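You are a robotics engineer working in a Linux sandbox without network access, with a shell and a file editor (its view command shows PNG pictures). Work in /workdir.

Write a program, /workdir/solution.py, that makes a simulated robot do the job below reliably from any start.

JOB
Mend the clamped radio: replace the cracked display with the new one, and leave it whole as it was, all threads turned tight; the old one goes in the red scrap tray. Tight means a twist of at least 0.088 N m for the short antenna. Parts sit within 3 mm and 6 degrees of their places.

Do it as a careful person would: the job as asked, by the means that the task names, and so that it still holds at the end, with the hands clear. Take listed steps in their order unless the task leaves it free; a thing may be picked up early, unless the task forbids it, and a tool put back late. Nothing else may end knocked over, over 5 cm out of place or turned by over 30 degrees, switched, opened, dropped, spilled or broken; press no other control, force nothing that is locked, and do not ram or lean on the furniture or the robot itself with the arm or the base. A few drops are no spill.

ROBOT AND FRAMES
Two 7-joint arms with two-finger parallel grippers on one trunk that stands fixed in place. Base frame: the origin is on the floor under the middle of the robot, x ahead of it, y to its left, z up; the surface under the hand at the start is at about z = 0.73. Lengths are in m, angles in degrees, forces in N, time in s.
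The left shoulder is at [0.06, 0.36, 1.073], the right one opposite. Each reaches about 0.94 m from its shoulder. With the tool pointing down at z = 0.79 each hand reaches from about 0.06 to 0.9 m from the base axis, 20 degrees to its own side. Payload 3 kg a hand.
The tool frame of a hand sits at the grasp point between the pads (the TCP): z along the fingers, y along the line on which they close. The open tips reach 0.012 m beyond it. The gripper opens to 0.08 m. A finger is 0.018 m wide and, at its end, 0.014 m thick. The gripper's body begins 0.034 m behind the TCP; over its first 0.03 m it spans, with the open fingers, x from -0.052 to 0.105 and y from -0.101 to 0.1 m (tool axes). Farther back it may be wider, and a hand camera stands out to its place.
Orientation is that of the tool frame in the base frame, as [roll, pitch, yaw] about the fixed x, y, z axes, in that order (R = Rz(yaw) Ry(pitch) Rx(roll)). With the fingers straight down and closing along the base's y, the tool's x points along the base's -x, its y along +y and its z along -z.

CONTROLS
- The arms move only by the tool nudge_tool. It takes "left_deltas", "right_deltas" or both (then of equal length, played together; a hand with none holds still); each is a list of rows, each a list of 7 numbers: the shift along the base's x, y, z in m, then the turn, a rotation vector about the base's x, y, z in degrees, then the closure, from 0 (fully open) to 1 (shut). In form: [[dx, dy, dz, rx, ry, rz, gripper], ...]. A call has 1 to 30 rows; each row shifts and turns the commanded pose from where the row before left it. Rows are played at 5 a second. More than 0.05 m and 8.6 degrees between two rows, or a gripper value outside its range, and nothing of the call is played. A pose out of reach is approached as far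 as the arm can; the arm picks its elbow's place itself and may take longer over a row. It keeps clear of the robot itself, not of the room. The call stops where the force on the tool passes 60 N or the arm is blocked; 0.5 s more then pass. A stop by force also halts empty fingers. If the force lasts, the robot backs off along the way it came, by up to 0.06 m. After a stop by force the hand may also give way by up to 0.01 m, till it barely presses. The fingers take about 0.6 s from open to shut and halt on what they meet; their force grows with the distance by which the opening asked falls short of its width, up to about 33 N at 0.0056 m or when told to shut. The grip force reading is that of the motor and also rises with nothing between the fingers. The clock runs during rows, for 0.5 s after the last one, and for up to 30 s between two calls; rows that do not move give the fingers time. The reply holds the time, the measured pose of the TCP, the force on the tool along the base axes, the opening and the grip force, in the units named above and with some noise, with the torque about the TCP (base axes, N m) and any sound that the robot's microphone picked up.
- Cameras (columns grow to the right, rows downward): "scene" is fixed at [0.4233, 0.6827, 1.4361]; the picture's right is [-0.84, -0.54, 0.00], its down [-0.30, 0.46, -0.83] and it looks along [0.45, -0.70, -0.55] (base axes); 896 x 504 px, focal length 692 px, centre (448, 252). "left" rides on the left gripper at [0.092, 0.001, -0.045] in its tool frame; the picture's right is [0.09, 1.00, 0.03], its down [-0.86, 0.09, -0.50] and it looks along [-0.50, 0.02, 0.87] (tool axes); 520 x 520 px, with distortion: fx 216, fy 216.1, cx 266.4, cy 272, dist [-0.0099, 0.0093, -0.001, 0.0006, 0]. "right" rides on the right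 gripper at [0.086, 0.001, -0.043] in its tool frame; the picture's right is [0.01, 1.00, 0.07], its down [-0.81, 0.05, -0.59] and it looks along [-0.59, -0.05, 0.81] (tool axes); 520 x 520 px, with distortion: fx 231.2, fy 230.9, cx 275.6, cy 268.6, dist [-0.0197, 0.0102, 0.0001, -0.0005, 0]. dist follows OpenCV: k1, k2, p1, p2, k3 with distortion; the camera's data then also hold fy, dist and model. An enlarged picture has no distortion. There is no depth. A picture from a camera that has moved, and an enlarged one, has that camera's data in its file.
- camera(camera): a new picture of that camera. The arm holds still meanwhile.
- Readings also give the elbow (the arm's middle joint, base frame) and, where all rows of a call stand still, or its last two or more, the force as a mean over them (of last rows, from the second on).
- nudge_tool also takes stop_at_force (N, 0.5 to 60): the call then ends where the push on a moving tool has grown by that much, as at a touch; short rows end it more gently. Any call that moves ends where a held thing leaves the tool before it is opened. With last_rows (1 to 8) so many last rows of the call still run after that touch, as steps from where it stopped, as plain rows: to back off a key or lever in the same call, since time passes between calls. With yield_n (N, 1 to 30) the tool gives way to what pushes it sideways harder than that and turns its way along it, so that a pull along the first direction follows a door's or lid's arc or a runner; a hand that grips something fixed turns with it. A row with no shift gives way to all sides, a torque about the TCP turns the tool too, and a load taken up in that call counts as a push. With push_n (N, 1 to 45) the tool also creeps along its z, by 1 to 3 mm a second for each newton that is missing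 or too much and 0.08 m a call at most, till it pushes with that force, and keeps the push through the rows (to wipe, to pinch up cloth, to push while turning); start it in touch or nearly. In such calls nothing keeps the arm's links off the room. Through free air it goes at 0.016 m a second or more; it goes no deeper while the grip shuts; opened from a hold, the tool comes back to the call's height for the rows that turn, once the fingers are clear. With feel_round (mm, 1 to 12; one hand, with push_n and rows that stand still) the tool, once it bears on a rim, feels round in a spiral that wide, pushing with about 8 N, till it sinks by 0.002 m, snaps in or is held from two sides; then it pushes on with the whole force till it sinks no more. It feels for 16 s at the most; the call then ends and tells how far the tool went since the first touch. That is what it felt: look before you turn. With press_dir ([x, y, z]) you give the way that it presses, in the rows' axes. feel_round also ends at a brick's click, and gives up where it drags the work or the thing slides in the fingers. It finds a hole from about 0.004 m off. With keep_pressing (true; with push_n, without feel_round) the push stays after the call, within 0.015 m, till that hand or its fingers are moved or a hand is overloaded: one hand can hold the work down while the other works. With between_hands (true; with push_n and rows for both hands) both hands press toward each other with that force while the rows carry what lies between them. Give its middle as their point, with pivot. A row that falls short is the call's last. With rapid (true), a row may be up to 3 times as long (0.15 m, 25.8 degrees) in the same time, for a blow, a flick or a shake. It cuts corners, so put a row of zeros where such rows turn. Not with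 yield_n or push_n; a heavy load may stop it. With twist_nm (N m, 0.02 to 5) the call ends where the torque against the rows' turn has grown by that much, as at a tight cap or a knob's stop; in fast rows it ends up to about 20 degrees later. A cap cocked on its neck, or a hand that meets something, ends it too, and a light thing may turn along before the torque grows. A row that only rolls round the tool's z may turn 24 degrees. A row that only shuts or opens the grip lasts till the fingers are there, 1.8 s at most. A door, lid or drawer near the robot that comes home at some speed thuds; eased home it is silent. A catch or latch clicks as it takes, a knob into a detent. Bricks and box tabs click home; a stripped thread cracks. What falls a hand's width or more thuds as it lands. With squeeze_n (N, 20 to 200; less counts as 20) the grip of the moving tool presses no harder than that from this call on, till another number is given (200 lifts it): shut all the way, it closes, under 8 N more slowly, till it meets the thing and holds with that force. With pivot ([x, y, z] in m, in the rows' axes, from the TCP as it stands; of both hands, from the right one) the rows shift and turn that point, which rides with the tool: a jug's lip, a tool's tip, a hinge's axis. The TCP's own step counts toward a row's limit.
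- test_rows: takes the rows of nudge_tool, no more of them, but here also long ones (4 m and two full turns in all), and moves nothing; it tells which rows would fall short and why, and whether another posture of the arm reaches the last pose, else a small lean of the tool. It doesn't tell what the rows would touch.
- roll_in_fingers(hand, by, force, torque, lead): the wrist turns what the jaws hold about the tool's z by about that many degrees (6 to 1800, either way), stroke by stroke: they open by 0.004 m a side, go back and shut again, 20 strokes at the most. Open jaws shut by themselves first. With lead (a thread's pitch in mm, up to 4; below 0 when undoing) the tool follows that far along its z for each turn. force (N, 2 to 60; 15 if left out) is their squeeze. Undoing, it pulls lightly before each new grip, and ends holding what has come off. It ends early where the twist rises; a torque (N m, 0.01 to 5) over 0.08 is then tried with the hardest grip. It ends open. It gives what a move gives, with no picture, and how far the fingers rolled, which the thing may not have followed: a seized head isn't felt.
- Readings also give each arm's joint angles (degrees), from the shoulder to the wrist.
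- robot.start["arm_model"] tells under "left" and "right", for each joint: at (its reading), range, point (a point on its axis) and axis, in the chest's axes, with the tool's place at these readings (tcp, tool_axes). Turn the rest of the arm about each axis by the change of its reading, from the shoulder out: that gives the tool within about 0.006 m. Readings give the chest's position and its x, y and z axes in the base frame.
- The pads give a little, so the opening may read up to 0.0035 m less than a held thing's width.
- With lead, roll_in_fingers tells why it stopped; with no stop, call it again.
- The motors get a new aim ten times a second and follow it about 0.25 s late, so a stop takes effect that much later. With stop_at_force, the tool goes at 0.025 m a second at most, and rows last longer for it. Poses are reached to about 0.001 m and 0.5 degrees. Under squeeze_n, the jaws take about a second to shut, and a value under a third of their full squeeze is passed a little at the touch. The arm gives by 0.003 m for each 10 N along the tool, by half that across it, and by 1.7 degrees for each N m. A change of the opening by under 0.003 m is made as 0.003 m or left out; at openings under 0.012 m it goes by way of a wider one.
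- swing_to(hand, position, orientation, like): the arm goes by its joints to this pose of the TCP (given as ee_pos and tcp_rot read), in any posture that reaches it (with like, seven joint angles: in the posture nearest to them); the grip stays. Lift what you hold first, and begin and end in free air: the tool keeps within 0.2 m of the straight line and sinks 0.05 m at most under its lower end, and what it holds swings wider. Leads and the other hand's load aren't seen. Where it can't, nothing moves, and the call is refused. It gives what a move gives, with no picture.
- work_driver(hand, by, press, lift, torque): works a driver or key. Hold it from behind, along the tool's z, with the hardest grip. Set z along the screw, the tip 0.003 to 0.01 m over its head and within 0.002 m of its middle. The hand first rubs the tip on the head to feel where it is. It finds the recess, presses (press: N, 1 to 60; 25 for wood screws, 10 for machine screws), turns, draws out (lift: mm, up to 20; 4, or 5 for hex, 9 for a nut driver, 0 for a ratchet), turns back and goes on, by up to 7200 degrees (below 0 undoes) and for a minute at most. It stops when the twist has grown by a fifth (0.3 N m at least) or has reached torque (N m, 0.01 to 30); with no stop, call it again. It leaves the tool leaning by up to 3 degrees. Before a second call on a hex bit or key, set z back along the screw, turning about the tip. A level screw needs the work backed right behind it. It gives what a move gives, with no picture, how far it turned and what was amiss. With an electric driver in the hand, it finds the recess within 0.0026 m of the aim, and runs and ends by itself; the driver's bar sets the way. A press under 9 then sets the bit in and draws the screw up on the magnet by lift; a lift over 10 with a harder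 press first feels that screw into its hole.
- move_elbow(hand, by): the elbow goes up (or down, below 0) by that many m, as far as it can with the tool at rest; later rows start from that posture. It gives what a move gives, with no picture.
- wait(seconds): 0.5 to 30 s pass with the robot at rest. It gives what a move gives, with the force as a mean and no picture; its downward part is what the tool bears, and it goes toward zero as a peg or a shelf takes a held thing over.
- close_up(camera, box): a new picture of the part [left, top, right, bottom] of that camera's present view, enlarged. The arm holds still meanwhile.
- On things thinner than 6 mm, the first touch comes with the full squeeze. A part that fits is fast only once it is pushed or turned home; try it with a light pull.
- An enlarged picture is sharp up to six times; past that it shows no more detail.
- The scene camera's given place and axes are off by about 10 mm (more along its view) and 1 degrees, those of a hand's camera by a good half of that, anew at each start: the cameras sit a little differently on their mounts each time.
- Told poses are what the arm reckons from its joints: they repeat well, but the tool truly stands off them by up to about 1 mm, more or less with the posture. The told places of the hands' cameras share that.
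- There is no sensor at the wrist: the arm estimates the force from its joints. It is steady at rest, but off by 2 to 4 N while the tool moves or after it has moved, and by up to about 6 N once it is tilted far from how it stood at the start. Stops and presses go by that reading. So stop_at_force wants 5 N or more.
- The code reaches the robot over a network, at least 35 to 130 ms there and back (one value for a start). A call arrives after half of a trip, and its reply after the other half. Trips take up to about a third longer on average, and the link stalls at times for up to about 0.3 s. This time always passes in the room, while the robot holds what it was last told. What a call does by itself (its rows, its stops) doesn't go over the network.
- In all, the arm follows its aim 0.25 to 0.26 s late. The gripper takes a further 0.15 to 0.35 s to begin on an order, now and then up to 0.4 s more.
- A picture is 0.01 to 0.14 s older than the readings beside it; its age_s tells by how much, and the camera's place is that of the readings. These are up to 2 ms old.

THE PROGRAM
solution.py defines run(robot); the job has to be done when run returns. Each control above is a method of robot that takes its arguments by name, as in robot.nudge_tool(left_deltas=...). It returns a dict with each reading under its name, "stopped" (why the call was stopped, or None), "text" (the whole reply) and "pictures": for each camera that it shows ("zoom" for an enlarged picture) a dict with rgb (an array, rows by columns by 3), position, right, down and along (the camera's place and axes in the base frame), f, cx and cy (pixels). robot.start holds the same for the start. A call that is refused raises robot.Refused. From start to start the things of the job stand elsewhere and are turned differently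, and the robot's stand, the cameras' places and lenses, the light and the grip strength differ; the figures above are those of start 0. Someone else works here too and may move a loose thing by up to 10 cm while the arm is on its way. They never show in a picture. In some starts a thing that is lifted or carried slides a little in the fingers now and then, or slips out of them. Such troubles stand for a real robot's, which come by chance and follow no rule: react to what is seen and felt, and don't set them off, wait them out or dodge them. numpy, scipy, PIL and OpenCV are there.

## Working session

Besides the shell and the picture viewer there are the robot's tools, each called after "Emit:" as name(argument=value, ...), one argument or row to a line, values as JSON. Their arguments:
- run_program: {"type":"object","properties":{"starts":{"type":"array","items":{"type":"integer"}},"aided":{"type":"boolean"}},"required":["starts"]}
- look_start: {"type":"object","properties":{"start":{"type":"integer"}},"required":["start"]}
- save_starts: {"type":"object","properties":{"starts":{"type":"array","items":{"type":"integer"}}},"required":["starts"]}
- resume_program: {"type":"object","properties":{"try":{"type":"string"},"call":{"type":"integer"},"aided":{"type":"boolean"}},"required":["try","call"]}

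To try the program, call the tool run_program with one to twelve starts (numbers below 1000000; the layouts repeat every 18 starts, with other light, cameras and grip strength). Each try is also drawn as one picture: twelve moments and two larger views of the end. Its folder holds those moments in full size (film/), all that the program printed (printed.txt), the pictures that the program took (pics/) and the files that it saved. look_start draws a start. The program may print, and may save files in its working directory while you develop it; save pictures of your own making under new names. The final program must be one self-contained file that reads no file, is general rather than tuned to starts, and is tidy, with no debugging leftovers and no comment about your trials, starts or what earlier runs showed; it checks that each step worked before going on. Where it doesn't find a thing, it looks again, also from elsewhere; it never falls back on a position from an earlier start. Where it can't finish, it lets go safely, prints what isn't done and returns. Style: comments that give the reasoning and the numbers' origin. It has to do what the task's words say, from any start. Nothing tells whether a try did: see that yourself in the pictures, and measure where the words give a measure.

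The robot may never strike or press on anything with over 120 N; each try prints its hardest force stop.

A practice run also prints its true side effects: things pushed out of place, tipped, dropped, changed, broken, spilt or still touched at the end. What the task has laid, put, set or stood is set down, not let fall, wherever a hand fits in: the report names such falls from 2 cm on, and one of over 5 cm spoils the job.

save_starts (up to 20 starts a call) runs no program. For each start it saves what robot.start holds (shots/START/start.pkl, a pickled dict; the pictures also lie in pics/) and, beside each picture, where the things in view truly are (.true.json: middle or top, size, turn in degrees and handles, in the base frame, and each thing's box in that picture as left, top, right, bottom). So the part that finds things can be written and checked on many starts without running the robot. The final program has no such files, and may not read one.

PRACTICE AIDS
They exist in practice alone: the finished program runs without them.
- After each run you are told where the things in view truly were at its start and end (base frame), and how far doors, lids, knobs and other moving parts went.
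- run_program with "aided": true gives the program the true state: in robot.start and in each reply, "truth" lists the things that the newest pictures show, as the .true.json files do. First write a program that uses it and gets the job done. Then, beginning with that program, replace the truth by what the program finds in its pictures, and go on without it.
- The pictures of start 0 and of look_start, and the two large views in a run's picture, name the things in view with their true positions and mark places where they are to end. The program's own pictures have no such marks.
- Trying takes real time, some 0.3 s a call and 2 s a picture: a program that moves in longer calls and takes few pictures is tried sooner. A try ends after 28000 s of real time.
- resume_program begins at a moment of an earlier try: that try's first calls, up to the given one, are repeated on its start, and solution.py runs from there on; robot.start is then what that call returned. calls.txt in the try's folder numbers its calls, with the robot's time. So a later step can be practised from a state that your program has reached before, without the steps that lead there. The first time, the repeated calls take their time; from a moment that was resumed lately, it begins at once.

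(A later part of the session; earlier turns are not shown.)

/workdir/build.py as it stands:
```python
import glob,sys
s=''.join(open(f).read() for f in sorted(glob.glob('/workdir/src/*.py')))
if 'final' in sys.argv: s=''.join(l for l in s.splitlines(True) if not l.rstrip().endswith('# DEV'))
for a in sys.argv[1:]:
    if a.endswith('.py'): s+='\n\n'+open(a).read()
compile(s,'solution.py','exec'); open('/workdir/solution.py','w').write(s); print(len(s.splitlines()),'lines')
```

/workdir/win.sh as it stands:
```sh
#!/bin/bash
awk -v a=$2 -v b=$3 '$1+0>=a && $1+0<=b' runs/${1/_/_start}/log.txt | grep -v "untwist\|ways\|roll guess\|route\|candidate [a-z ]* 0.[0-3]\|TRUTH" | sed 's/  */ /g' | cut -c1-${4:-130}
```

Emit:
run_program(
  starts=[18,34,35,36,39,40,41,44,45,55,56,57],
  aided=true,
)

```text
start 18: the program ran to its end; ended at 2580 s after 2045 calls; force stops 0; side effects: mend housing on the floor; mend cracked was dropped, not set down; picture: runs/034_start18/film.png
truly, at the start (base frame, m): new display middle [0.9, -0.13, 0.75], turned 23.0 degrees; radio housing middle [0.699, 0.078, 0.825], turned -87.0 degrees; channel knob middle [0.706, 0.076, 0.897], turned -87.0 degrees; volume knob middle [0.707, 0.057, 0.896], turned -87.0 degrees; short antenna middle [0.705, 0.099, 0.93], turned -87.0 degrees; cracked display middle [0.692, 0.077, 0.856], turned -87.0 degrees; red scrap tray top [0.671, -0.069, 0.734], turned -139.0 degrees; brush cap middle [0.578, 0.395, 0.749], turned 93.0 degrees; scrap tray middle [0.671, -0.069, 0.741], turned -139.0 degrees; display holder middle [0.78, -0.185, 0.738], turned 35.0 degrees
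truly, at the end (base frame, m): new display middle [0.692, 0.077, 0.856], turned -87.0 degrees; channel knob middle [0.706, 0.076, 0.897], turned -98.0 degrees; volume knob middle [0.707, 0.057, 0.896], turned -103.0 degrees; short antenna middle [0.705, 0.099, 0.93], turned -168.0 degrees; cracked display middle [0.677, -0.046, 0.739], turned -145.0 degrees; red scrap tray top [0.669, -0.07, 0.734], turned -138.0 degrees; bottle cap middle [0.516, 0.537, 0.742], turned 121.0 degrees; battery pocket middle [0.602, -0.517, 0.755], turned -122.0 degrees; dusting brush middle [0.63, 0.533, 0.77], turned -142.0 degrees; tube cap middle [0.563, 0.467, 0.74], turned 137.0 degrees; brush cap middle [0.578, 0.395, 0.749], turned 93.0 degrees; cleaning caddy middle [0.63, 0.67, 0.743], turned -93.0 degrees; swab tube middle [0.68, 0.408, 0.764], turned -114.0 degrees; battery pocket middle [0.735, -0.506, 0.755], turned -103.0 degrees; cleaner bottle middle [0.799, 0.522, 0.774], turned -85.0 degrees; charger cover middle [0.836, -0.593, 0.776], turned -100.0 degrees
FAILED the housing was not found
FAILED the cracked display is not where it should be, also after trying again

start 34: the program ran to its end; ended at 1607 s after 1124 calls; force stops 0; side effects: none; picture: runs/034_start34/film.png
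truly, at the start (base frame, m): new display middle [0.746, -0.036, 0.726], turned -175.0 degrees; radio housing middle [0.633, 0.082, 0.802], turned -82.0 degrees; channel knob middle [0.64, 0.081, 0.874], turned -82.0 degrees; volume knob middle [0.643, 0.063, 0.873], turned -82.0 degrees; short antenna middle [0.637, 0.103, 0.907], turned -82.0 degrees; cracked display middle [0.626, 0.081, 0.833], turned -82.0 degrees; red scrap tray top [0.611, -0.077, 0.71], turned -143.0 degrees; scrap tray middle [0.611, -0.077, 0.717], turned -143.0 degrees; brush cap middle [0.536, 0.436, 0.726], turned 137.0 degrees; swab tube middle [0.61, 0.424, 0.741], turned -122.0 degrees
truly, at the end (base frame, m): new display middle [0.626, 0.081, 0.833], turned -82.0 degrees; radio housing middle [0.633, 0.083, 0.802], turned -81.0 degrees; channel knob middle [0.64, 0.081, 0.874], turned -13.0 degrees; volume knob middle [0.643, 0.063, 0.873], turned 19.0 degrees; short antenna middle [0.637, 0.103, 0.907], turned -5.0 degrees; cracked display middle [0.508, 0.291, 0.726], turned -105.0 degrees; red scrap tray top [0.611, -0.077, 0.71], turned -143.0 degrees; bottle cap middle [0.447, 0.554, 0.718], turned 107.0 degrees; dusting brush middle [0.579, 0.553, 0.746], turned -141.0 degrees; tube cap middle [0.403, 0.477, 0.716], turned 148.0 degrees; brush cap middle [0.536, 0.436, 0.726], turned 137.0 degrees; battery pocket middle [0.638, -0.496, 0.759], turned -96.0 degrees; cleaner bottle middle [0.65, 0.569, 0.75], turned -106.0 degrees; cleaning caddy middle [0.481, 0.713, 0.719], turned -85.0 degrees; swab tube middle [0.61, 0.424, 0.741], turned -122.0 degrees; battery pocket middle [0.721, -0.551, 0.759], turned -95.0 degrees
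FAILED the right hand did not get where it was sent, also after trying again

start 35: the program ran to its end; ended at 1348 s after 887 calls; force stops 0; side effects: none; picture: runs/034_start35/film.png
truly, at the start (base frame, m): new display middle [0.784, -0.168, 0.713], turned 126.0 degrees; radio housing middle [0.652, -0.011, 0.789], turned -94.0 degrees; channel knob middle [0.658, -0.013, 0.861], turned -94.0 degrees; volume knob middle [0.657, -0.032, 0.859], turned -94.0 degrees; short antenna middle [0.66, 0.009, 0.894], turned -94.0 degrees; cracked display middle [0.644, -0.01, 0.819], turned -94.0 degrees; red scrap tray top [0.535, -0.182, 0.697], turned -107.0 degrees; scrap tray middle [0.535, -0.182, 0.705], turned -107.0 degrees
truly, at the end (base frame, m): new display middle [0.644, -0.011, 0.819], turned -94.0 degrees; radio housing middle [0.651, -0.011, 0.789], turned -94.0 degrees; channel knob middle [0.658, -0.013, 0.861], turned -54.0 degrees; volume knob middle [0.657, -0.032, 0.859], turned 96.0 degrees; short antenna middle [0.66, 0.009, 0.894], turned -144.0 degrees; cracked display middle [0.538, -0.184, 0.717], turned -150.0 degrees; red scrap tray top [0.535, -0.182, 0.697], turned -107.0 degrees; battery pocket middle [0.514, -0.596, 0.761], turned -119.0 degrees; battery pocket middle [0.581, -0.611, 0.761], turned -86.0 degrees; tube cap middle [0.489, 0.43, 0.702], turned 98.0 degrees; bottle cap middle [0.596, 0.497, 0.705], turned 49.0 degrees; brush cap middle [0.61, 0.402, 0.711], turned 133.0 degrees; charger cover middle [0.721, -0.667, 0.782], turned -96.0 degrees; cleaning caddy middle [0.652, 0.631, 0.705], turned -98.0 degrees; dusting brush middle [0.689, 0.443, 0.73], turned -58.0 degrees; swab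 tube middle [0.65, 0.348, 0.725], turned -130.0 degrees

start 36: the program ran to its end; ended at 1116 s after 737 calls; force stops 0; side effects: none; picture: runs/034_start36/film.png
truly, at the start (base frame, m): new display middle [0.9, -0.13, 0.75], turned 23.0 degrees; radio housing middle [0.699, 0.078, 0.825], turned -87.0 degrees; channel knob middle [0.706, 0.076, 0.897], turned -87.0 degrees; volume knob middle [0.707, 0.057, 0.896], turned -87.0 degrees; short antenna middle [0.705, 0.099, 0.93], turned -87.0 degrees; cracked display middle [0.692, 0.077, 0.856], turned -87.0 degrees; red scrap tray top [0.671, -0.069, 0.734], turned -139.0 degrees; scrap tray middle [0.671, -0.069, 0.741], turned -139.0 degrees
truly, at the end (base frame, m): new display middle [0.691, 0.077, 0.856], turned -88.0 degrees; radio housing middle [0.699, 0.077, 0.825], turned -87.0 degrees; channel knob middle [0.706, 0.076, 0.897], turned -119.0 degrees; volume knob middle [0.707, 0.057, 0.896], turned 3.0 degrees; short antenna middle [0.705, 0.099, 0.93], turned 139.0 degrees; cracked display middle [0.672, -0.068, 0.754], turned -119.0 degrees; red scrap tray top [0.669, -0.068, 0.734], turned -138.0 degrees; bottle cap middle [0.516, 0.537, 0.742], turned 121.0 degrees; battery pocket middle [0.602, -0.517, 0.755], turned -122.0 degrees; dusting brush middle [0.63, 0.533, 0.77], turned -142.0 degrees; tube cap middle [0.563, 0.467, 0.74], turned 137.0 degrees; brush cap middle [0.578, 0.395, 0.749], turned 93.0 degrees; cleaning caddy middle [0.63, 0.67, 0.743], turned -93.0 degrees; swab tube middle [0.68, 0.408, 0.764], turned -114.0 degrees; battery pocket middle [0.735, -0.506, 0.755], turned -103.0 degrees; cleaner bottle middle [0.799, 0.522, 0.774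], turned -85.0 degrees

start 39: the program ran to its end; ended at 2017 s after 1496 calls; force stops 0; side effects: none; picture: runs/034_start39/film.png
truly, at the start (base frame, m): new display middle [0.681, 0.127, 0.746], turned 142.0 degrees; radio housing middle [0.618, 0.053, 0.82], turned -92.0 degrees; channel knob middle [0.625, 0.05, 0.891], turned -92.0 degrees; volume knob middle [0.624, 0.032, 0.89], turned -92.0 degrees; short antenna middle [0.626, 0.073, 0.924], turned -92.0 degrees; cracked display middle [0.611, 0.053, 0.851], turned -92.0 degrees; red scrap tray top [0.503, -0.098, 0.729], turned 93.0 degrees; brush cap middle [0.573, 0.377, 0.744], turned 66.0 degrees; tube cap middle [0.536, 0.424, 0.735], turned 65.0 degrees; swab tube middle [0.629, 0.46, 0.758], turned -44.0 degrees; bottle cap middle [0.517, 0.477, 0.737], turned 71.0 degrees; dusting brush middle [0.573, 0.497, 0.763], turned -110.0 degrees; air blower middle [0.738, 0.38, 0.774], turned -45.0 degrees; display holder middle [0.678, -0.147, 0.734], turned 34.0 degrees; antenna holder middle [0.758, 0.234, 0.738], turned -65.0 degrees
truly, at the end (base frame, m): new display middle [0.612, 0.053, 0.851], turned -92.0 degrees; radio housing middle [0.618, 0.052, 0.82], turned -92.0 degrees; channel knob middle [0.79, 0.073, 0.733], turned 161.0 degrees; volume knob middle [0.648, -0.072, 0.734], turned -41.0 degrees; short antenna middle [0.626, 0.073, 0.924], turned 139.0 degrees; cracked display middle [0.494, -0.08, 0.735], turned -97.0 degrees; red scrap tray top [0.503, -0.098, 0.729], turned 93.0 degrees; battery pocket middle [0.518, -0.588, 0.748], turned -101.0 degrees; dusting brush middle [0.573, 0.497, 0.763], turned -110.0 degrees; bottle cap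 middle [0.517, 0.477, 0.737], turned 71.0 degrees; cleaning caddy middle [0.56, 0.647, 0.738], turned -72.0 degrees; battery pocket middle [0.621, -0.58, 0.748], turned -89.0 degrees; tube cap middle [0.536, 0.424, 0.735], turned 65.0 degrees; swab tube middle [0.629, 0.46, 0.758], turned -44.0 degrees; brush cap middle [0.573, 0.377, 0.744], turned 66.0 degrees; charger cover middle [0.771, -0.595, 0.77], turned -122.0 degrees
FAILED the cracked display is not where it should be, also after trying again

start 40: the program ran to its end; ended at 1577 s after 1149 calls; force stops 0; side effects: mend housing on the floor; picture: runs/034_start40/film.png
truly, at the start (base frame, m): new display middle [0.506, -0.213, 0.749], turned 76.0 degrees; radio housing middle [0.558, 0.008, 0.827], turned -92.0 degrees; channel knob middle [0.565, 0.006, 0.901], turned -92.0 degrees; volume knob middle [0.564, -0.013, 0.9], turned -92.0 degrees; short antenna middle [0.566, 0.028, 0.936], turned -92.0 degrees; cracked display middle [0.551, 0.008, 0.859], turned -92.0 degrees; red scrap tray top [0.652, -0.075, 0.731], turned 82.0 degrees; swab tube middle [0.594, 0.315, 0.76], turned -78.0 degrees; air blower middle [0.662, 0.361, 0.777], turned -145.0 degrees
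truly, at the end (base frame, m): new display middle [0.551, 0.009, 0.859], turned -91.0 degrees; channel knob middle [0.565, 0.006, 0.901], turned 158.0 degrees; volume knob middle [0.564, -0.013, 0.9], turned 139.0 degrees; short antenna middle [0.565, 0.028, 0.936], turned -138.0 degrees; cracked display middle [0.65, -0.076, 0.753], turned -15.0 degrees; red scrap tray top [0.654, -0.076, 0.732], turned 83.0 degrees; battery pocket middle [0.454, -0.641, 0.759], turned -56.0 degrees; dusting brush middle [0.587, 0.49, 0.765], turned -91.0 degrees; battery pocket middle [0.553, -0.66, 0.759], turned -130.0 degrees; bottle cap middle [0.449, 0.439, 0.74], turned 130.0 degrees; cleaning caddy middle [0.512, 0.649, 0.74], turned -86.0 degrees; brush cap middle [0.496, 0.416, 0.746], turned 85.0 degrees; cleaner bottle middle [0.619, 0.434, 0.769], turned -75.0 degrees; tube cap middle [0.425, 0.361, 0.737], turned 115.0 degrees; swab tube middle [0.594, 0.315, 0.76], turned -78.0 degrees; air blower middle [0.662, 0.361, 0.777], turned -145.0 degrees
FAILED no hand can take the housing as it lies

start 41: the program ran to its end; ended at 1765 s after 1597 calls; force stops 0; side effects: mend antenna on the floor; mend cracked was dropped, not set down; picture: runs/034_start41/film.png
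truly, at the start (base frame, m): new display middle [0.728, -0.049, 0.742], turned -177.0 degrees; radio housing middle [0.712, 0.068, 0.811], turned -105.0 degrees; channel knob middle [0.718, 0.064, 0.877], turned -105.0 degrees; volume knob middle [0.713, 0.046, 0.876], turned -105.0 degrees; short antenna middle [0.724, 0.086, 0.907], turned -105.0 degrees; cracked display middle [0.705, 0.07, 0.839], turned -105.0 degrees; red scrap tray top [0.812, -0.031, 0.728], turned -81.0 degrees; display holder middle [0.698, -0.143, 0.731], turned -60.0 degrees
truly, at the end (base frame, m): 
The cracked display has fallen into the tray and stays as it lies.
FAILED the volume knob was not found
FAILED no hand can take the antenna as it lies

start 44: the program ran to its end; ended at 2169 s after 1456 calls; force stops 0; side effects: mend housing on the floor; mend cracked was dropped, not set down; picture: runs/034_start44/film.png
truly, at the start (base frame, m): new display middle [0.824, -0.046, 0.71], turned -46.0 degrees; radio housing middle [0.603, 0.111, 0.78], turned -86.0 degrees; channel knob middle [0.61, 0.109, 0.846], turned -86.0 degrees; volume knob middle [0.612, 0.091, 0.844], turned -86.0 degrees; short antenna middle [0.609, 0.131, 0.876], turned -86.0 degrees; cracked display middle [0.596, 0.11, 0.808], turned -86.0 degrees; red scrap tray top [0.507, -0.059, 0.696], turned -117.0 degrees; scrap tray middle [0.507, -0.059, 0.703], turned -117.0 degrees; display holder middle [0.739, -0.005, 0.699], turned -53.0 degrees; battery pocket middle [0.609, -0.425, 0.75], turned -120.0 degrees; swab tube middle [0.545, 0.444, 0.725], turned -86.0 degrees
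truly, at the end (base frame, m): new display middle [0.597, 0.11, 0.808], turned -86.0 degrees; radio housing middle [0.034, 0.311, 0.017], turned -120.0 degrees; channel knob middle [0.61, 0.109, 0.846], turned 23.0 degrees; volume knob middle [0.612, 0.091, 0.844], turned -55.0 degrees; short antenna middle [0.609, 0.131, 0.876], turned -47.0 degrees; cracked display middle [0.487, -0.074, 0.701], turned 165.0 degrees; red scrap tray top [0.506, -0.058, 0.696], turned -118.0 degrees; brush cap middle [0.483, 0.47, 0.711], turned 144.0 degrees; bottle cap middle [0.386, 0.503, 0.704], turned 117.0 degrees; dusting brush middle [0.589, 0.502, 0.73], turned -74.0 degrees; cleaning caddy middle [0.473, 0.639, 0.704], turned -83.0 degrees; swab tube middle [0.545, 0.444, 0.725], turned -86.0 degrees; battery pocket middle [0.609, -0.425, 0.75], turned -120.0 degrees; tube cap middle [0.37, 0.44, 0.701], turned 75.0 degrees; cleaner bottle middle [0.658, 0.563, 0.734], turned -132.0 degrees; battery pocket middle [0.703, -0.482, 0.75], turned -109.0 degrees
The cracked display has fallen into the tray and stays as it lies.
FAILED the housing is not where it should be, also after trying again

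start 45: the program ran to its end; ended at 1069 s after 687 calls; force stops 0; side effects: none; picture: runs/034_start45/film.png
truly, at the start (base frame, m): new display middle [0.744, -0.114, 0.755], turned 58.0 degrees; radio housing middle [0.691, 0.044, 0.823], turned -80.0 degrees; channel knob middle [0.698, 0.043, 0.889], turned -80.0 degrees; volume knob middle [0.702, 0.025, 0.888], turned -80.0 degrees; short antenna middle [0.694, 0.065, 0.919], turned -80.0 degrees; cracked display middle [0.684, 0.042, 0.851], turned -80.0 degrees; red scrap tray top [0.817, 0.011, 0.741], turned -119.0 degrees; brush cap middle [0.501, 0.407, 0.758], turned 46.0 degrees; swab tube middle [0.662, 0.372, 0.774], turned -131.0 degrees; tube cap middle [0.408, 0.392, 0.747], turned 101.0 degrees; dusting brush middle [0.534, 0.475, 0.779], turned -114.0 degrees; air blower middle [0.756, 0.353, 0.792], turned -76.0 degrees; bottle cap middle [0.413, 0.465, 0.75], turned 61.0 degrees
truly, at the end (base frame, m): new display middle [0.685, 0.042, 0.851], turned -80.0 degrees; radio housing middle [0.691, 0.044, 0.823], turned -80.0 degrees; channel knob middle [0.713, 0.071, 0.772], turned -75.0 degrees; volume knob middle [0.702, 0.025, 0.888], turned -10.0 degrees; short antenna middle [0.694, 0.065, 0.919], turned 180.0 degrees; cracked display middle [0.814, -0.003, 0.746], turned 15.0 degrees; red scrap tray top [0.818, 0.011, 0.741], turned -119.0 degrees; dusting brush middle [0.534, 0.475, 0.779], turned -114.0 degrees; bottle cap middle [0.413, 0.465, 0.75], turned 61.0 degrees; cleaning caddy middle [0.493, 0.633, 0.75], turned -81.0 degrees; brush cap middle [0.501, 0.407, 0.758], turned 46.0 degrees; tube cap middle [0.408, 0.392, 0.747], turned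 101.0 degrees; cleaner bottle middle [0.668, 0.501, 0.784], turned -89.0 degrees; swab tube middle [0.662, 0.372, 0.774], turned -131.0 degrees; battery pocket middle [0.794, -0.626, 0.757], turned -35.0 degrees; air blower middle [0.756, 0.353, 0.792], turned -76.0 degrees
FAILED no hand can take the channel knob as it lies

start 55: the program ran to its end; ended at 1085 s after 709 calls; force stops 0; side effects: none; picture: runs/034_start55/film.png
truly, at the start (base frame, m): new display middle [0.761, 0.014, 0.743], turned 4.0 degrees; radio housing middle [0.71, 0.104, 0.818], turned -82.0 degrees; channel knob middle [0.717, 0.103, 0.889], turned -82.0 degrees; volume knob middle [0.72, 0.084, 0.888], turned -82.0 degrees; short antenna middle [0.714, 0.125, 0.922], turned -82.0 degrees; cracked display middle [0.703, 0.103, 0.848], turned -82.0 degrees; red scrap tray top [0.536, 0.047, 0.726], turned -78.0 degrees; tube cap middle [0.509, 0.363, 0.733], turned 145.0 degrees; brush cap middle [0.51, 0.437, 0.743], turned 134.0 degrees; dusting brush middle [0.636, 0.458, 0.765], turned -129.0 degrees; swab tube middle [0.67, 0.397, 0.759], turned -134.0 degrees; bottle cap middle [0.53, 0.5, 0.736], turned 128.0 degrees
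truly, at the end (base frame, m): new display middle [0.702, 0.103, 0.848], turned -82.0 degrees; radio housing middle [0.711, 0.103, 0.817], turned -81.0 degrees; channel knob middle [0.717, 0.103, 0.889], turned -77.0 degrees; volume knob middle [0.771, 0.457, 0.731], turned -59.0 degrees; short antenna middle [0.714, 0.125, 0.922], turned 51.0 degrees; cracked display middle [0.536, 0.047, 0.747], turned -120.0 degrees; red scrap tray top [0.537, 0.047, 0.726], turned -78.0 degrees; bottle cap middle [0.53, 0.5, 0.736], turned 128.0 degrees; brush cap middle [0.51, 0.437, 0.743], turned 134.0 degrees; cleaning caddy middle [0.588, 0.642, 0.736], turned -88.0 degrees; dusting brush middle [0.636, 0.458, 0.765], turned -129.0 degrees; tube cap middle [0.509, 0.363, 0.733], turned 145.0 degrees; swab tube middle [0.67, 0.397, 0.759], turned -134.0 degrees; cleaner bottle middle [0.778, 0.539, 0.769], turned -56.0 degrees; battery pocket middle [0.761, -0.454, 0.746], turned -93.0 degrees; air blower middle [0.816, 0.445, 0.778], turned -133.0 degrees
FAILED no hand can take the volume knob as it lies

start 56: the program ran to its end; ended at 1944 s after 1596 calls; force stops 0; side effects: mend cracked was dropped, not set down; picture: runs/034_start56/film.png
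truly, at the start (base frame, m): new display middle [0.654, 0.005, 0.733], turned -175.0 degrees; radio housing middle [0.627, 0.117, 0.802], turned -90.0 degrees; channel knob middle [0.634, 0.115, 0.867], turned -90.0 degrees; volume knob middle [0.634, 0.097, 0.865], turned -90.0 degrees; short antenna middle [0.634, 0.137, 0.897], turned -90.0 degrees; cracked display middle [0.62, 0.117, 0.829], turned -90.0 degrees; red scrap tray top [0.529, -0.051, 0.719], turned 100.0 degrees; scrap tray middle [0.529, -0.051, 0.726], turned 100.0 degrees; brush cap middle [0.556, 0.435, 0.736], turned 85.0 degrees; swab tube middle [0.644, 0.419, 0.751], turned -77.0 degrees; tube cap middle [0.511, 0.463, 0.725], turned 73.0 degrees; dusting brush middle [0.613, 0.524, 0.757], turned -50.0 degrees; display holder middle [0.735, -0.104, 0.722], turned 48.0 degrees
truly, at the end (base frame, m): new display middle [0.62, 0.117, 0.829], turned -89.0 degrees; radio housing middle [0.627, 0.118, 0.802], turned -89.0 degrees; channel knob middle [0.634, 0.115, 0.867], turned -85.0 degrees; volume knob middle [0.634, 0.097, 0.865], turned 178.0 degrees; short antenna middle [0.634, 0.137, 0.897], turned -87.0 degrees; cracked display middle [0.546, -0.044, 0.724], turned -72.0 degrees; red scrap tray top [0.53, -0.05, 0.719], turned 100.0 degrees; battery pocket middle [0.566, -0.53, 0.762], turned -125.0 degrees; tube cap middle [0.511, 0.463, 0.725], turned 73.0 degrees; dusting brush middle [0.613, 0.524, 0.757], turned -50.0 degrees; battery pocket middle [0.634, -0.529, 0.762], turned -118.0 degrees; brush cap middle [0.556, 0.435, 0.736], turned 85.0 degrees; cleaning caddy middle [0.558, 0.662, 0.729], turned -90.0 degrees; swab tube middle [0.644, 0.419, 0.751], turned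 -77.0 degrees; air blower middle [0.763, 0.477, 0.769], turned -106.0 degrees; cleaner bottle middle [0.778, 0.538, 0.761], turned -87.0 degrees
FAILED the cracked display is not where it should be, also after trying again

start 57: the program ran to its end; ended at 1481 s after 1106 calls; force stops 0; side effects: none; picture: runs/034_start57/film.png
truly, at the start (base frame, m): new display middle [0.681, 0.127, 0.746], turned 142.0 degrees; radio housing middle [0.618, 0.052, 0.82], turned -92.0 degrees; channel knob middle [0.625, 0.05, 0.891], turned -92.0 degrees; volume knob middle [0.624, 0.032, 0.89], turned -92.0 degrees; short antenna middle [0.626, 0.072, 0.924], turned -92.0 degrees; cracked display middle [0.611, 0.053, 0.851], turned -92.0 degrees; red scrap tray top [0.503, -0.099, 0.729], turned 93.0 degrees; brush cap middle [0.573, 0.377, 0.744], turned 66.0 degrees; air blower middle [0.738, 0.38, 0.774], turned -45.0 degrees; swab tube middle [0.629, 0.46, 0.758], turned -44.0 degrees; tube cap middle [0.536, 0.424, 0.735], turned 65.0 degrees; dusting brush middle [0.573, 0.497, 0.763], turned -110.0 degrees; antenna holder middle [0.758, 0.234, 0.738], turned -65.0 degrees
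truly, at the end (base frame, m): new display middle [0.611, 0.052, 0.851], turned -91.0 degrees; radio housing middle [0.618, 0.052, 0.82], turned -91.0 degrees; channel knob middle [0.625, 0.05, 0.891], turned -158.0 degrees; volume knob middle [0.624, 0.032, 0.89], turned -91.0 degrees; short antenna middle [0.626, 0.072, 0.924], turned 35.0 degrees; cracked display middle [0.504, -0.099, 0.75], turned -120.0 degrees; red scrap tray top [0.503, -0.099, 0.729], turned 93.0 degrees; battery pocket middle [0.518, -0.588, 0.748], turned -101.0 degrees; dusting brush middle [0.573, 0.497, 0.763], turned -110.0 degrees; bottle cap middle [0.517, 0.477, 0.737], turned 71.0 degrees; cleaning caddy middle [0.56, 0.647, 0.738], turned -72.0 degrees; battery pocket middle [0.621, -0.58, 0.748], turned -89.0 degrees; tube cap middle [0.536, 0.424, 0.735], turned 65.0 degrees; swab tube middle [0.629, 0.46, 0.758], turned -44.0 degrees; brush cap middle [0.573, 0.377, 0.744], turned 66.0 degrees; charger cover middle [0.771, -0.595, 0.77], turned -122.0 degrees
```

```bash
cd /workdir && python build.py; for d in runs/034_*; do echo -n "$(grep -c 'route raised' $d/log.txt) "; done; echo; python summ.py 034 | cut -c1-190 | sed 's/\[[0-9]* [a-z]* [^]]*NONE\]/[N]/g' | grep -v "^ *[0-9]* [a-z]* @[-0-9,]*: \(seat.[0-9]* \)\?\[[^]]* e[0-3]\]$"
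```

```text
1928 lines
0 1 0 0 0 0 0 0 0 0 0 0 
== 18 [93 new 190,-218,20 t0 .72 e1]
 213 ant @-18,72,261: [246 ant -98,80,7 t91 .73 e6]
 356 hou @-33,61,306: [N] FAIL
 620 cra @-31,-119,226: [662 cra -29,-122,9 t90 .71 e1] [N] [965 cra -28,-122,9 t90 .7 e1] [N] [1277 cra -28,-1
== 34 [91 new 94,-134,20 t0 .67 e1]
 332 hou @0,0,294: seat.64
 400 cra @-21,-51,226: seat.28 [450 cra -63,-151,9 t90 .58 e3] [540 cra -63,-151,9 t90 .65 e2] [629 cra -63,-151,9 t90 .61 e3] [723 cra -63,-151,9 t90 .58 e2] [818 cra -62,-151,9 t90 .63 e2]
 1412 SLIP @88,166,35: [1446 vol 84,146,9 t0 .72 e2]
== 35 [102 new 142,-149,20 t0 .56 e3]
 391 cra @-11,1,218: seat.71
 636 SLIP @-121,204,176: [694 new -115,184,20 t0 .68 e1]
 825 hou @0,0,146: seat.61
 900 cha @28,152,204: [937 cha 27,158,10 t0 .8 e1] [1026 vol 118,94,8 t0 .77 e2]
== 36 [99 new 191,-217,20 t0 .63 e1]
 225 ant @-67,161,102: [259 ant -117,190,7 t91 .73 e7]
 402 cra @-11,0,183: seat.63
== 39 [95 new 61,76,20 t0 .69 e2]
 439 cra @-112,-153,76: [484 cra -124,-135,9 t90 .63 e3] [580 cra -123,-136,9 t90 .61 e2] [677 cra -122,-136,9 t90 .63 e1] [769 cra -121,-137,9 t90 .65 e2] [857 cra -121,-137,9 t90 .6 e2] [9
 1328 cha @8,157,103: [1362 cha 27,111,7 t90 .63 e3] <another way round>
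 1478 SLIP @-67,196,87: [1513 cha -48,240,7 t90 .79 e2]
 1614 vol @50,129,179: [1648 vol 60,123,8 t0 .7 e2] seat.07 [1751 ant -5,44,53 t0 .6 e3] <it was sent> <it was sent>
 1804 SLIP @-79,179,102: [1845 ant -108,174,7 t91 .83 e3]
== 40 [98 new -45,-222,21 t0 .69 e0]
 331 hou @-81,53,246: [552 hou 134,83,-701 t90 .35.37.38 e746]
 610 cra @93,-80,108: [659 cra 4,-112,5 t90 .57 e2] [745 cra -75,-132,5 t90 .62 e1]
 834 new @-32,-155,167: [882 new -36,-157,21 t0 .71 e1] [1176 hou 134,83,-701 t90 .37.38.35 e743] FAIL
== 41 [99 new 45,-109,18 t0 .57 e1]
 239 ant @-63,149,244: [271 ant -81,100,7 t92 .65 e8]
 825 SLIP @61,152,33: [860 cha 61,152,9 t0 .77 e1] [989 ant -492,-21,-712 t92 .43.41.44 e1085]
 1249 SLIP @8,59,203: seat.13 [1390 vol -46,408,18 t76 .39.36.38 e341] [1558 vol -46,408,18 t76 .38.36.35 e337] [N] FAIL FAIL
== 44 [99 new 209,-172,18 t0 .64 e1]
 378 SLIP @51,91,189: [413 cha 188,-68,7 t90 .7 e1]
 445 hou @-78,52,275: [574 hou -554,241,-675 t90 .49.51 e890]
 733 new @208,-171,157: [783 new 208,-170,18 t0 .62 e1] [1026 hou -554,241,-675 t90 .48.5 e891] [1108 hou -554,241,-675 t90 .5 e891] [1267 hou -554,241,-675 t90 .48.5 e891] [1348 hou -554,24
== 45 [98 new 23,-165,18 t0 .71 e3]
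 234 SLIP @-55,129,242:
 234 ant @-55,129,242: [265 ant -113,81,7 t92 .63 e13]
 374 hou @1,0,194: seat.71
 778 cha @27,23,193: seat.16 [825 cha 26,23,35 t0 .59 e85] FAIL
== 55 [95 new 38,-96,20 t0 .58 e1]
 273 SLIP @10,180,157: [305 vol 112,341,8 t87 .78 e1]
 361 hou @0,0,260: seat.63
 857 cha @10,173,205: [894 cha 12,192,9 t0 .88 e1] FAIL
== 56
 217 ant @-56,152,168: [248 ant -15,119,7 t92 .7 e6]
 390 cra @-100,-165,72: [434 cra -94,-159,9 t90 .6 e2] [520 cra -93,-159,9 t90 .61 e2] [607 cra -88,-160,9 t90 .58 e2] [694 cra -88,-161,9 t90 .6 e2] [781 cra -85,-161,9 t90 .6 e2] [872 cra 
 1171 hou @-65,47,278: [1213 hou 80,199,19 t90 .78 e1] [1262 vol 15,259,8 t0 .67 e1] [1379 cha -38,149,9 t0 .56 e1]
 1441 cha @64,152,51: [1474 cha 26,154,7 t87 .67 e1] [1585 vol 15,259,8 t0 .69 e1] [1623 vol 15,259,8 t0 .67 e1] [1668 vol 15,259,8 t0 .63 e1] [1783 ant 92,133,7 t92 .77 e1]
== 57 [91 new 60,77,20 t0 .68 e1]
 416 cra @-10,0,215: seat.64
 583 SLIP @-119,-13,50: [635 new -118,9,5 t90 .61 e1] [695 cha 25,229,10 t0 .79 e1] [763 new -152,53,5 t90 .64 e0]
 910 hou @-57,141,299: [962 hou -211,50,19 t90 .85 e1] [1176 ant -1,109,7 t91 .71 e6]
 1204 SLIP @-102,155,35: [1236 ant -57,177,7 t91 .79 e2]
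```

```bash
cd /workdir && ./win.sh 034_56 434 620 120 | grep -v candidate; ./win.sh 034_39 484 540 120 | grep -v candidate;  ./win.sh 034_34 450 500 120 | grep -v candidate; ./win.sh 034_34 818 1000 170 | grep -v candidate | head -30
```

```text
 434.5 locate cracked display 0.6 [ 0.5195 -0.0468 0.724 ]
 462.3 plan cracked display 461 13.2
 462.3 pick cracked display left [ 0.5507 -0.0368 0.7343] [ -0. -0. -87.]
 470.7 still cracked display 0.83 [-1.5 -0.1 0. ] 0.3
 476.8 RECOVER the cracked display is not where it should be
 520.3 locate cracked display 0.61 [ 0.5207 -0.0477 0.724 ]
 547.4 plan cracked display 473 13.3
 547.4 pick cracked display left [ 0.5519 -0.0376 0.7343] [ 10. 1. -87.]
 555.9 still cracked display 0.83 [-1.5 0.4 0. ] 0.2
 563.0 RECOVER the cracked display is not where it should be
 607.7 locate cracked display 0.58 [ 0.5252 -0.0486 0.724 ]
 484.8 locate cracked display 0.63 [ 0.5134 -0.0822 0.7348]
 518.1 plan cracked display 706 12.5
 518.1 pick cracked display left [ 0.4776 -0.077 0.745 ] [ -0. -0. -83.]
 526.9 still cracked display 0.77 [-2.6 0.6 0. ] 1.0
 533.0 RECOVER the cracked display is not where it should be
 450.4 locate cracked display 0.58 [ 0.5777 -0.0678 0.7151]
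 474.5 plan cracked display 809 6.1
 474.5 pick cracked display right [ 0.6108 -0.0839 0.7253] [ 13. 27. 154.]
 481.2 mount right [ 2.5 -4.1 2.1] 0.98
 490.2 still cracked display 0.32 [-4. 1.9 0. ] 0.1
 490.2 RECOVER the cracked display is not where it should be
 818.4 locate cracked display 0.63 [ 0.5774 -0.0682 0.7151]
 843.1 plan cracked display 820 14.0
 843.1 pick cracked display left [ 0.6106 -0.0841 0.7253] [ 4. 9. -25.]
 852.5 still cracked display 0.91 [-1.4 0.6 0. ] 0.0
 861.5 close cracked display 0.0416 0.0421 1
 862.6 plan cracked display 9 10.6
 862.6 placing cracked display left [ 0.6159 -0.1055 0.7253] [ 9. -5. -120.]
 868.2 hold cracked display 0.72 [-0.2028 -0.0226 0.1994] [-0.1 -0.6 -0.2]
 868.2 still scrap tray 0.97 [-2.8 1.7 0. ] 0.5
 871.8 set down cracked display 18.3
 871.8 RECOVER the scrap tray is not where it should be
 871.8 plan cracked display 9 8.3
 871.8 placing cracked display left [ 0.53 -0.0064 0.7219] [ 11. 0. -90.]
 875.7 hold cracked display 0.72 [ 0.0858 -0.0113 -0.1409] [-0.3 -0.1 0. ]
 880.4 set down cracked display -0.4
 882.7 still cracked display 0.95 [0.0556 0.1583 0. ] 0.1
 899.4 tray size [0.102 0.0781 0.022 ]
 899.4 locate scrap tray 0.76 [ 0.6135 -0.0773 0.7062]
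 910.2 plan cracked display 433 4.0
 910.2 pick cracked display right [ 0.53 -0.0069 0.7218] [30. -0. 90.]
 917.4 still cracked display 0.74 [ 0.7 -4.1 0. ] 0.0
 925.2 close cracked display 0.0416 0.0421 1
 926.4 plan cracked display 11 2.3
 926.4 placing cracked display right [ 0.6183 -0.0857 0.7465] [ 52. 30. -60.]
 934.4 hold cracked display 0.99 [ 5.3 0. -2.5] [-0. -0. 0.1]
 934.4 plan cracked display 11 2.8
 934.4 placing cracked display right [ 0.6186 -0.086 0.7407] [ 52. 30. -60.]
 936.1 hold cracked display 1.0 [ 0.1163 0. -0.0601] [0. 0. 0.]
 936.1 still scrap tray 0.97 [ 0.7049 -1.0074 0. ] 0.3
 940.2 set down cracked display 10.3
```

```bash
cd /workdir && awk '$1>=1690 && $1<=1806' runs/034_start39/log.txt | grep -v "candidate\|ways" | sed 's/  */ /g' | cut -c1-190
```

```text
1695.0 untwist [1.4, -22.4, -32.2] [-15.5, -19.9, -13.1] 0.0005
1695.0 plan antenna 78 3.8
1695.0 pick antenna left [0.6171 0.0977 0.8008] [-60. 0. 90.]
1705.8 still antenna 0.0 [0. 0. 0.] 0.0
1705.8 RECOVER the antenna is not where it should be
1719.6 seat antenna 0.07 [1.5 1.2 2.9]
1735.4 untwist [29.5, 10.5, 25.4] [51.4, 9.5, 1.6] 0.0006
1751.7 locate antenna 0.6 [0.6175 0.0974 0.736 ]
1751.7 TRUTH antenna ([0.615, 0.097, 0.779], 0, -128.0, [0.736, 0.822], None) found [0.6175 0.0974 0.7794]
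1760.2 untwist [6.2, -24.1, -37.9] [-16.1, -20.1, -12.6] 0.0002
1760.2 plan antenna 204 5.6
1760.2 pick antenna left [0.6175 0.0974 0.8008] [-58. 16. 75.]
1767.5 still antenna 0.6 [-3.6 -1.4 0. ] 0.0
1770.3 off 0.009457388222313214 1.464363670266469 [3.6, 37.1, 8.9, 106.8, 65.1, 63.6, 41.3] [29.5 -5.1 -4.4]
1770.3 RECOVER the left hand did not get where it was sent
1775.8 !! pop, pop None [0.4407 0.5572 0.9992]
1775.8 off 0.00936856445780251 1.5183462140708195 [-16.7, -21.8, -12.4, 159.1, 8.8, 24.4, -36.7] [ 0.1 -0.5 0.1]
1775.8 RECOVER the left hand did not get where it was sent
1775.8 plan antenna 294 7.2
1775.8 pick antenna right [0.6112 0.1007 0.8063] [-43. -25. 120.]
1784.3 untwist [30.9, 55.8, 40.7] [49.0, 48.7, 5.1] 0.0004
1785.9 still antenna 0.61 [0.5269 1.1432 0. ] 0.0
1798.1 close antenna 0.0125 0.0164 1
1799.3 plan antenna 6 1.4
1799.3 placing antenna right [0.5246 0.28 0.797 ] [ -0. -50. 180.]
1799.3 route 26 26 26 26 10 10 10 10 10 10 10 10 10 10 10 10 11
1804.7 !! thud, thud stopped in row 22 (right hand): the held thing left the tool; the commanded pose is now th [0.544 0.2338 0.8276]
1804.7 RECOVER the antenna is not where it should be
```

```bash
cd /workdir && wc -l src/*.py && cat src/h_job.py
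```

```text
  198 src/a_geometry.py
  278 src/b_fit.py
  137 src/c_models.py
   61 src/d_table.py
  281 src/e_hand.py
  437 src/f_bench.py
  278 src/g_handling.py
  258 src/h_job.py
 1928 total


# ---------------------------------------------------------------------------
# The repair
# ---------------------------------------------------------------------------

class Repair(Handling):
    PITCH = 0.75  # mm; the antenna's thread
    TIGHT = 0.1  # N m; the 0.088 asked for, and a little for the wrist's rough estimate
    FIRM = 0.14  # N m; a margin on top of that, about where the pads begin to slip

    def __init__(self, robot):
        super().__init__(robot)
        self.parts = {}
        self.missing = {}  # lost things, with the place where each was last

    def look_round(self):
        self.things = [self.tray]
        scale, views = self.find_radio()
        self.table = Table(views, self.radio[:3, 3])
        self.find_leaflet(views)
        # The pictures give the housing's top to 0.5 mm, but the table only to 3 mm.
        whole = self.add(Thing("radio", radio_shape().scaled(scale), self.radio))
        top = self.level + 0.154 * scale[2]
        self.level = self.feel_table()
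        log("level", round(self.level, 4), round((top - self.level) / 0.154, 4))  # DEV
        self.radio, scale[2] = at_height(self.radio, self.level), (top - self.level) / 0.154
        self.things.remove(whole)
        self.model_parts(scale)
        for thing in (self.tray, self.parts["new display"]):
            self.locate(thing, self.radio[:3, 3], views)
        self.fixtures = self.table.clutter

    def model_parts(self, scale):
        self.chassis = self.add(Thing("chassis", chassis_shape().scaled(scale), self.radio))
        layout = radio_parts()
        layout["new display"] = (display_shape(), layout["cracked display"][1])
        for name, (shape, place) in layout.items():
            shape = shape.scaled(scale)
            top = shape.size[2]
            grip, squeeze, parking = {
                # The knobs stand too close for a finger between them: close from front and back.
                "antenna": (tool_pose((0, 0, top - 0.021), -90), 30, (-0.1, 0.22, 0)),
                "knob": (tool_pose((0, 0, 0.014), -90), 200, (0.06, 0.15, 0)),
                "housing": (tool_pose((0, 0, top - 0.012)), 35, (-0.1, 0.1, 0)),
                # 4 mm forward, to keep the fingers off the chassis behind it.
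                "display": (tool_pose((-0.004, 0, top - 0.004)), 25, (-0.15, 0, 0)),
            }[name.split()[-1]]
            home = self.radio @ pose(np.array(place) * scale / 1000)
            self.parts[name] = self.add(Part(name, shape, home, grip, squeeze, parking))
        self.parts["new display"].T = None

    def roll(self, part, by, **options):
        """Turn the antenna in (by above 0) or out; tells why the wrist stopped, if it did."""
        hand = self.left
        hand.load = None
        reply = hand.read(hand.robot.roll_in_fingers(hand=hand.side, by=by, force=40,
                                                     lead=self.PITCH if by > 0 else -self.PITCH, **options))
        log("roll", options, reply.get("fingers rolled"), hand.gap, (hand.T @ hand.hold - part.home)[:3, 3] * 1000)  # DEV
        holding = hand.gap < part.width(part.grip)
        hand.load, hand.closure = (part, 1.0) if holding else (None, 1 - hand.gap / 0.08)
        hand.aim = hand.T
        return reply["stopped"]

    def screw(self, part, way, **options):
        """Roll the held antenna in (way 1) or out (-1) until the wrist stops; tells why it did."""
        hand = self.left
        for _ in range(4):  # a call makes about two and a half turns; the thread has under four
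            stopped = self.roll(part, 1800 * way, **options)
            if stopped:
                return stopped
            # The strokes leave the tool leaning a little: set it straight and grip anew.
            hand.open(part.opening(part.grip))
            hand.move(at_height(part.home @ part.grip, hand.T[2, 3]))
            hand.close(part, inv(hand.hold))
        return "it keeps turning"

    def lift_off(self, part):
        """Take a part off the radio."""
        hand, seated = self.left, part.T is part.home
        self.engage(hand)
        self.travel(hand, self.over(part, part.T @ part.grip))
        before = part.T @ part.grip  # DEV
        self.grasp(hand, part, part.grip)
        hand.move(hand.T)  # the pads have pulled the arm onto the part: follow, so that nothing binds
        log("pulled", part.name, (hand.T - before)[:3, 3] * 1000, turn_between(before, hand.T))  # DEV
        gripped_at = hand.T
        if part.name == "antenna" and "come off" not in self.screw(part, -1):
            hand.open(part.opening(part.grip))
            raise Lost(part, hand)
        # A knob takes up to 42 N, under which the arm gives by up to 25 mm.
        clear = (part.home @ inv(hand.hold))[2, 3] + self.clear_height(part) + 0.02
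        if hand.go_to_height(clear, 0.004, stop_at_force=55):
            hand.open(part.opening(part.grip))
            raise Lost(part, hand)
        # How it lies in the fingers tells its place in the radio more finely than the survey did.
        distance, angle = hand.check_hold()
        if seated and distance < 0.003 and angle < 3:  # else it has slid since
            part.home = gripped_at @ hand.hold

    def take_off(self, name):
        if self.parts[name].on_radio():
            self.lift_off(self.parts[name])
            self.park(self.left)

    def scrap(self):
        part, hand = self.parts["cracked display"], self.left
        offsets = grid(span(0.018, 0.018), span(0.018, 0.018), [TRAY_FLOOR])
        spots = apply(self.tray.T, offsets), 30 * np.linalg.norm(offsets[:, :2], axis=1)
        if part.on_radio():
            self.lift_off(part)
            self.parts["new display"].home = part.home
            if self.put_down(hand, spots):
                return
            self.park(hand)
        if self.in_tray(part.middle):  # if it has fallen in, set it down properly where the fingers fit beside it
            if not part.done and (self.hardship(part) > 4 or not self.carry(part, spots)):
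                print("The cracked display has fallen into the tray and stays as it lies.")
            return
        self.make_room(part)
        for _ in range(3):
            if self.carry(part, spots):
                return
            if not self.carry(part, self.spots(part.parking, part.shape.size)):
                break
        raise Failed("no hand can bring the cracked display to the tray")

    def slide_on(self, part, short):
        """Lower the held part until it is no more than short over its place.

        The fits leave 0.5 mm of play. Where the part catches, it is lifted a little
        and tried again close to where it sank deepest, since its edges are bevelled.
        """
        hand = self.left
        over = shifted(part.home, (self.clear_height(part) + 0.01) * Z)
        self.travel(hand, over @ inv(hand.hold))
        for tries in (7, 19, 37):
            hand.check_hold()
            distance, angle = apart(inv(hand.hold), part.grip)
            if distance > 0.006 or angle > 8:  # held like this, a finger would meet the radio
                raise Mishap(f"the {part.name} has slid in the fingers")
            T, z = part.home @ inv(hand.hold), (over @ inv(hand.hold))[2, 3] - 0.005
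            untried = np.vstack([np.zeros(3), *(turned([(0.8 * ring, 0)], 6 * ring) for ring in range(1, 5))])
            deepest = np.array([0, 0, np.inf])
            for _ in range(tries):
                k = np.linalg.norm(untried[:, :2] - 0.8 * deepest[:2], axis=1).argmin()
                hand.move(at_height(shifted(T, untried[k]), z))
                borne = hand.lower(T[2, 3] - 0.008, step=0.003)
                reached = (hand.T - T)[:3, 3]
                log("slide", part.name, (untried[k, :2] * 1000).round(1), (reached * 1000).round(1))  # DEV
                if borne and reached[2] < short:
                    return
                untried, deepest = np.delete(untried, k, 0), min(deepest, reached, key=lambda place: place[2])
                z = hand.T[2, 3] + 0.004
                hand.go_to_height(z)
            hand.go_to_height((over @ inv(hand.hold))[2, 3], 0.005)
        raise Mishap(f"the {part.name} does not go on")

    def press_home(self, part):
        """Push a knob down with the shut fingertips until it is heard to snap."""
        hand = self.left
        above = self.over(part, part.home @ part.grip)
        for force in (48, 55):
            if "snap" in hand.heard:
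                break
            hand.move(above)
            hand.open(0)
            hand.go_to_height(above[2, 3] - 0.012)
            hand.rise(-0.048, 0.002, stop_at_force=force)
            log("press", part.name, force, round((hand.T[2, 3] - above[2, 3] + 0.02) * 1000, 1), hand.force[2])  # DEV
            hand.go_to_height(above[2, 3])
        if "snap" not in hand.heard:
            raise Lost(part, hand)

    def put_on(self, name):
        part, hand = self.parts[name], self.left
        if part.done and part.T is part.home:
            return
        if part.T is None:
            self.locate(part, apply(self.radio, part.parking))
        self.lift_off(part) if part.on_radio() else self.fetch(part)
        hand.heard = ""
        self.slide_on(part, 0.0055 if part.round else 0.003)
        if name == "antenna":
            if "torque asked" not in self.screw(part, 1, torque=self.TIGHT):
                hand.open(part.opening(part.grip))
                raise Lost(part, hand)
            self.roll(part, 60, torque=self.FIRM)
        hand.go_to_height(hand.T[2, 3])  # end any push first, or the hand would jump
        hand.open(part.opening(part.grip))
        part.T, part.felt = part.home, True
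        hand.go_to_height(self.over(part, hand.T)[2, 3], 0.01)
        if name.endswith("knob"):
            self.press_home(part)
        part.done = True
        self.recheck(hand, part)

    def recover(self, mishap):
        """Put down what is held, and find what has gone missing."""
        log("RECOVER", mishap)  # DEV
        if isinstance(mishap, Lost):
            self.missing[mishap.thing] = mishap.near
        for hand in self.hands:
            if hand.load:
                self.park(hand)
        for thing, near in list(self.missing.items()):
            thing.T = None
            at_radio = isinstance(thing, Part) and np.linalg.norm((near - self.radio[:3, 3])[:2]) < 0.06
            if not (at_radio and self.find_on_seat(thing)):
                self.locate(thing, near)
            del self.missing[thing]
        for part in self.parts.values():
            if part.T is None:
                with contextlib.suppress(Failed):  # it may yet turn up from under another part
                    self.locate(part, apply(self.radio, part.parking))

    def persist(self, step, *names):
        mishap = None
        for _ in range(8):
            try:
                if mishap:
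                    self.recover(mishap)
                return step(*names)
            except Mishap as error:
                mishap = error
        raise Failed(f"{mishap}, also after trying again")

    def withdraw(self):
        """Set down what is held and take the hands away."""
        for hand in self.hands:
            if hand.load:
                with contextlib.suppress(Lost):
                    self.park(hand)
        self.engage(None)

    def steps(self):
        """Stripping, and then building up in the leaflet's order."""
        outer = ["antenna", "volume knob", "channel knob", "housing"]
        return [("find the radio, the tray and the new display", self.look_round),
                *[(f"take off the {name}", self.take_off, name) for name in outer],
                ("put the cracked display in the tray", self.scrap),
                *[(f"fit the {name}", self.put_on, name) for name in ["new display", *outer[::-1]]],
                ("take the hands away", self.withdraw)]


def run(robot):
    repair = Repair(robot)
    steps = repair.steps()
    for n, (_, *step) in enumerate(steps):
        try:
            log("=====", _)  # DEV
            repair.persist(*step)
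        except (Failed, robot.Refused) as error:
            with contextlib.suppress(Failed, Mishap, robot.Refused):
                repair.withdraw()
            print(f"Stopped: {error}. Not done: " + "; ".join(what for what, *_ in steps[n:]))
            return
    print("The radio is mended.")
```

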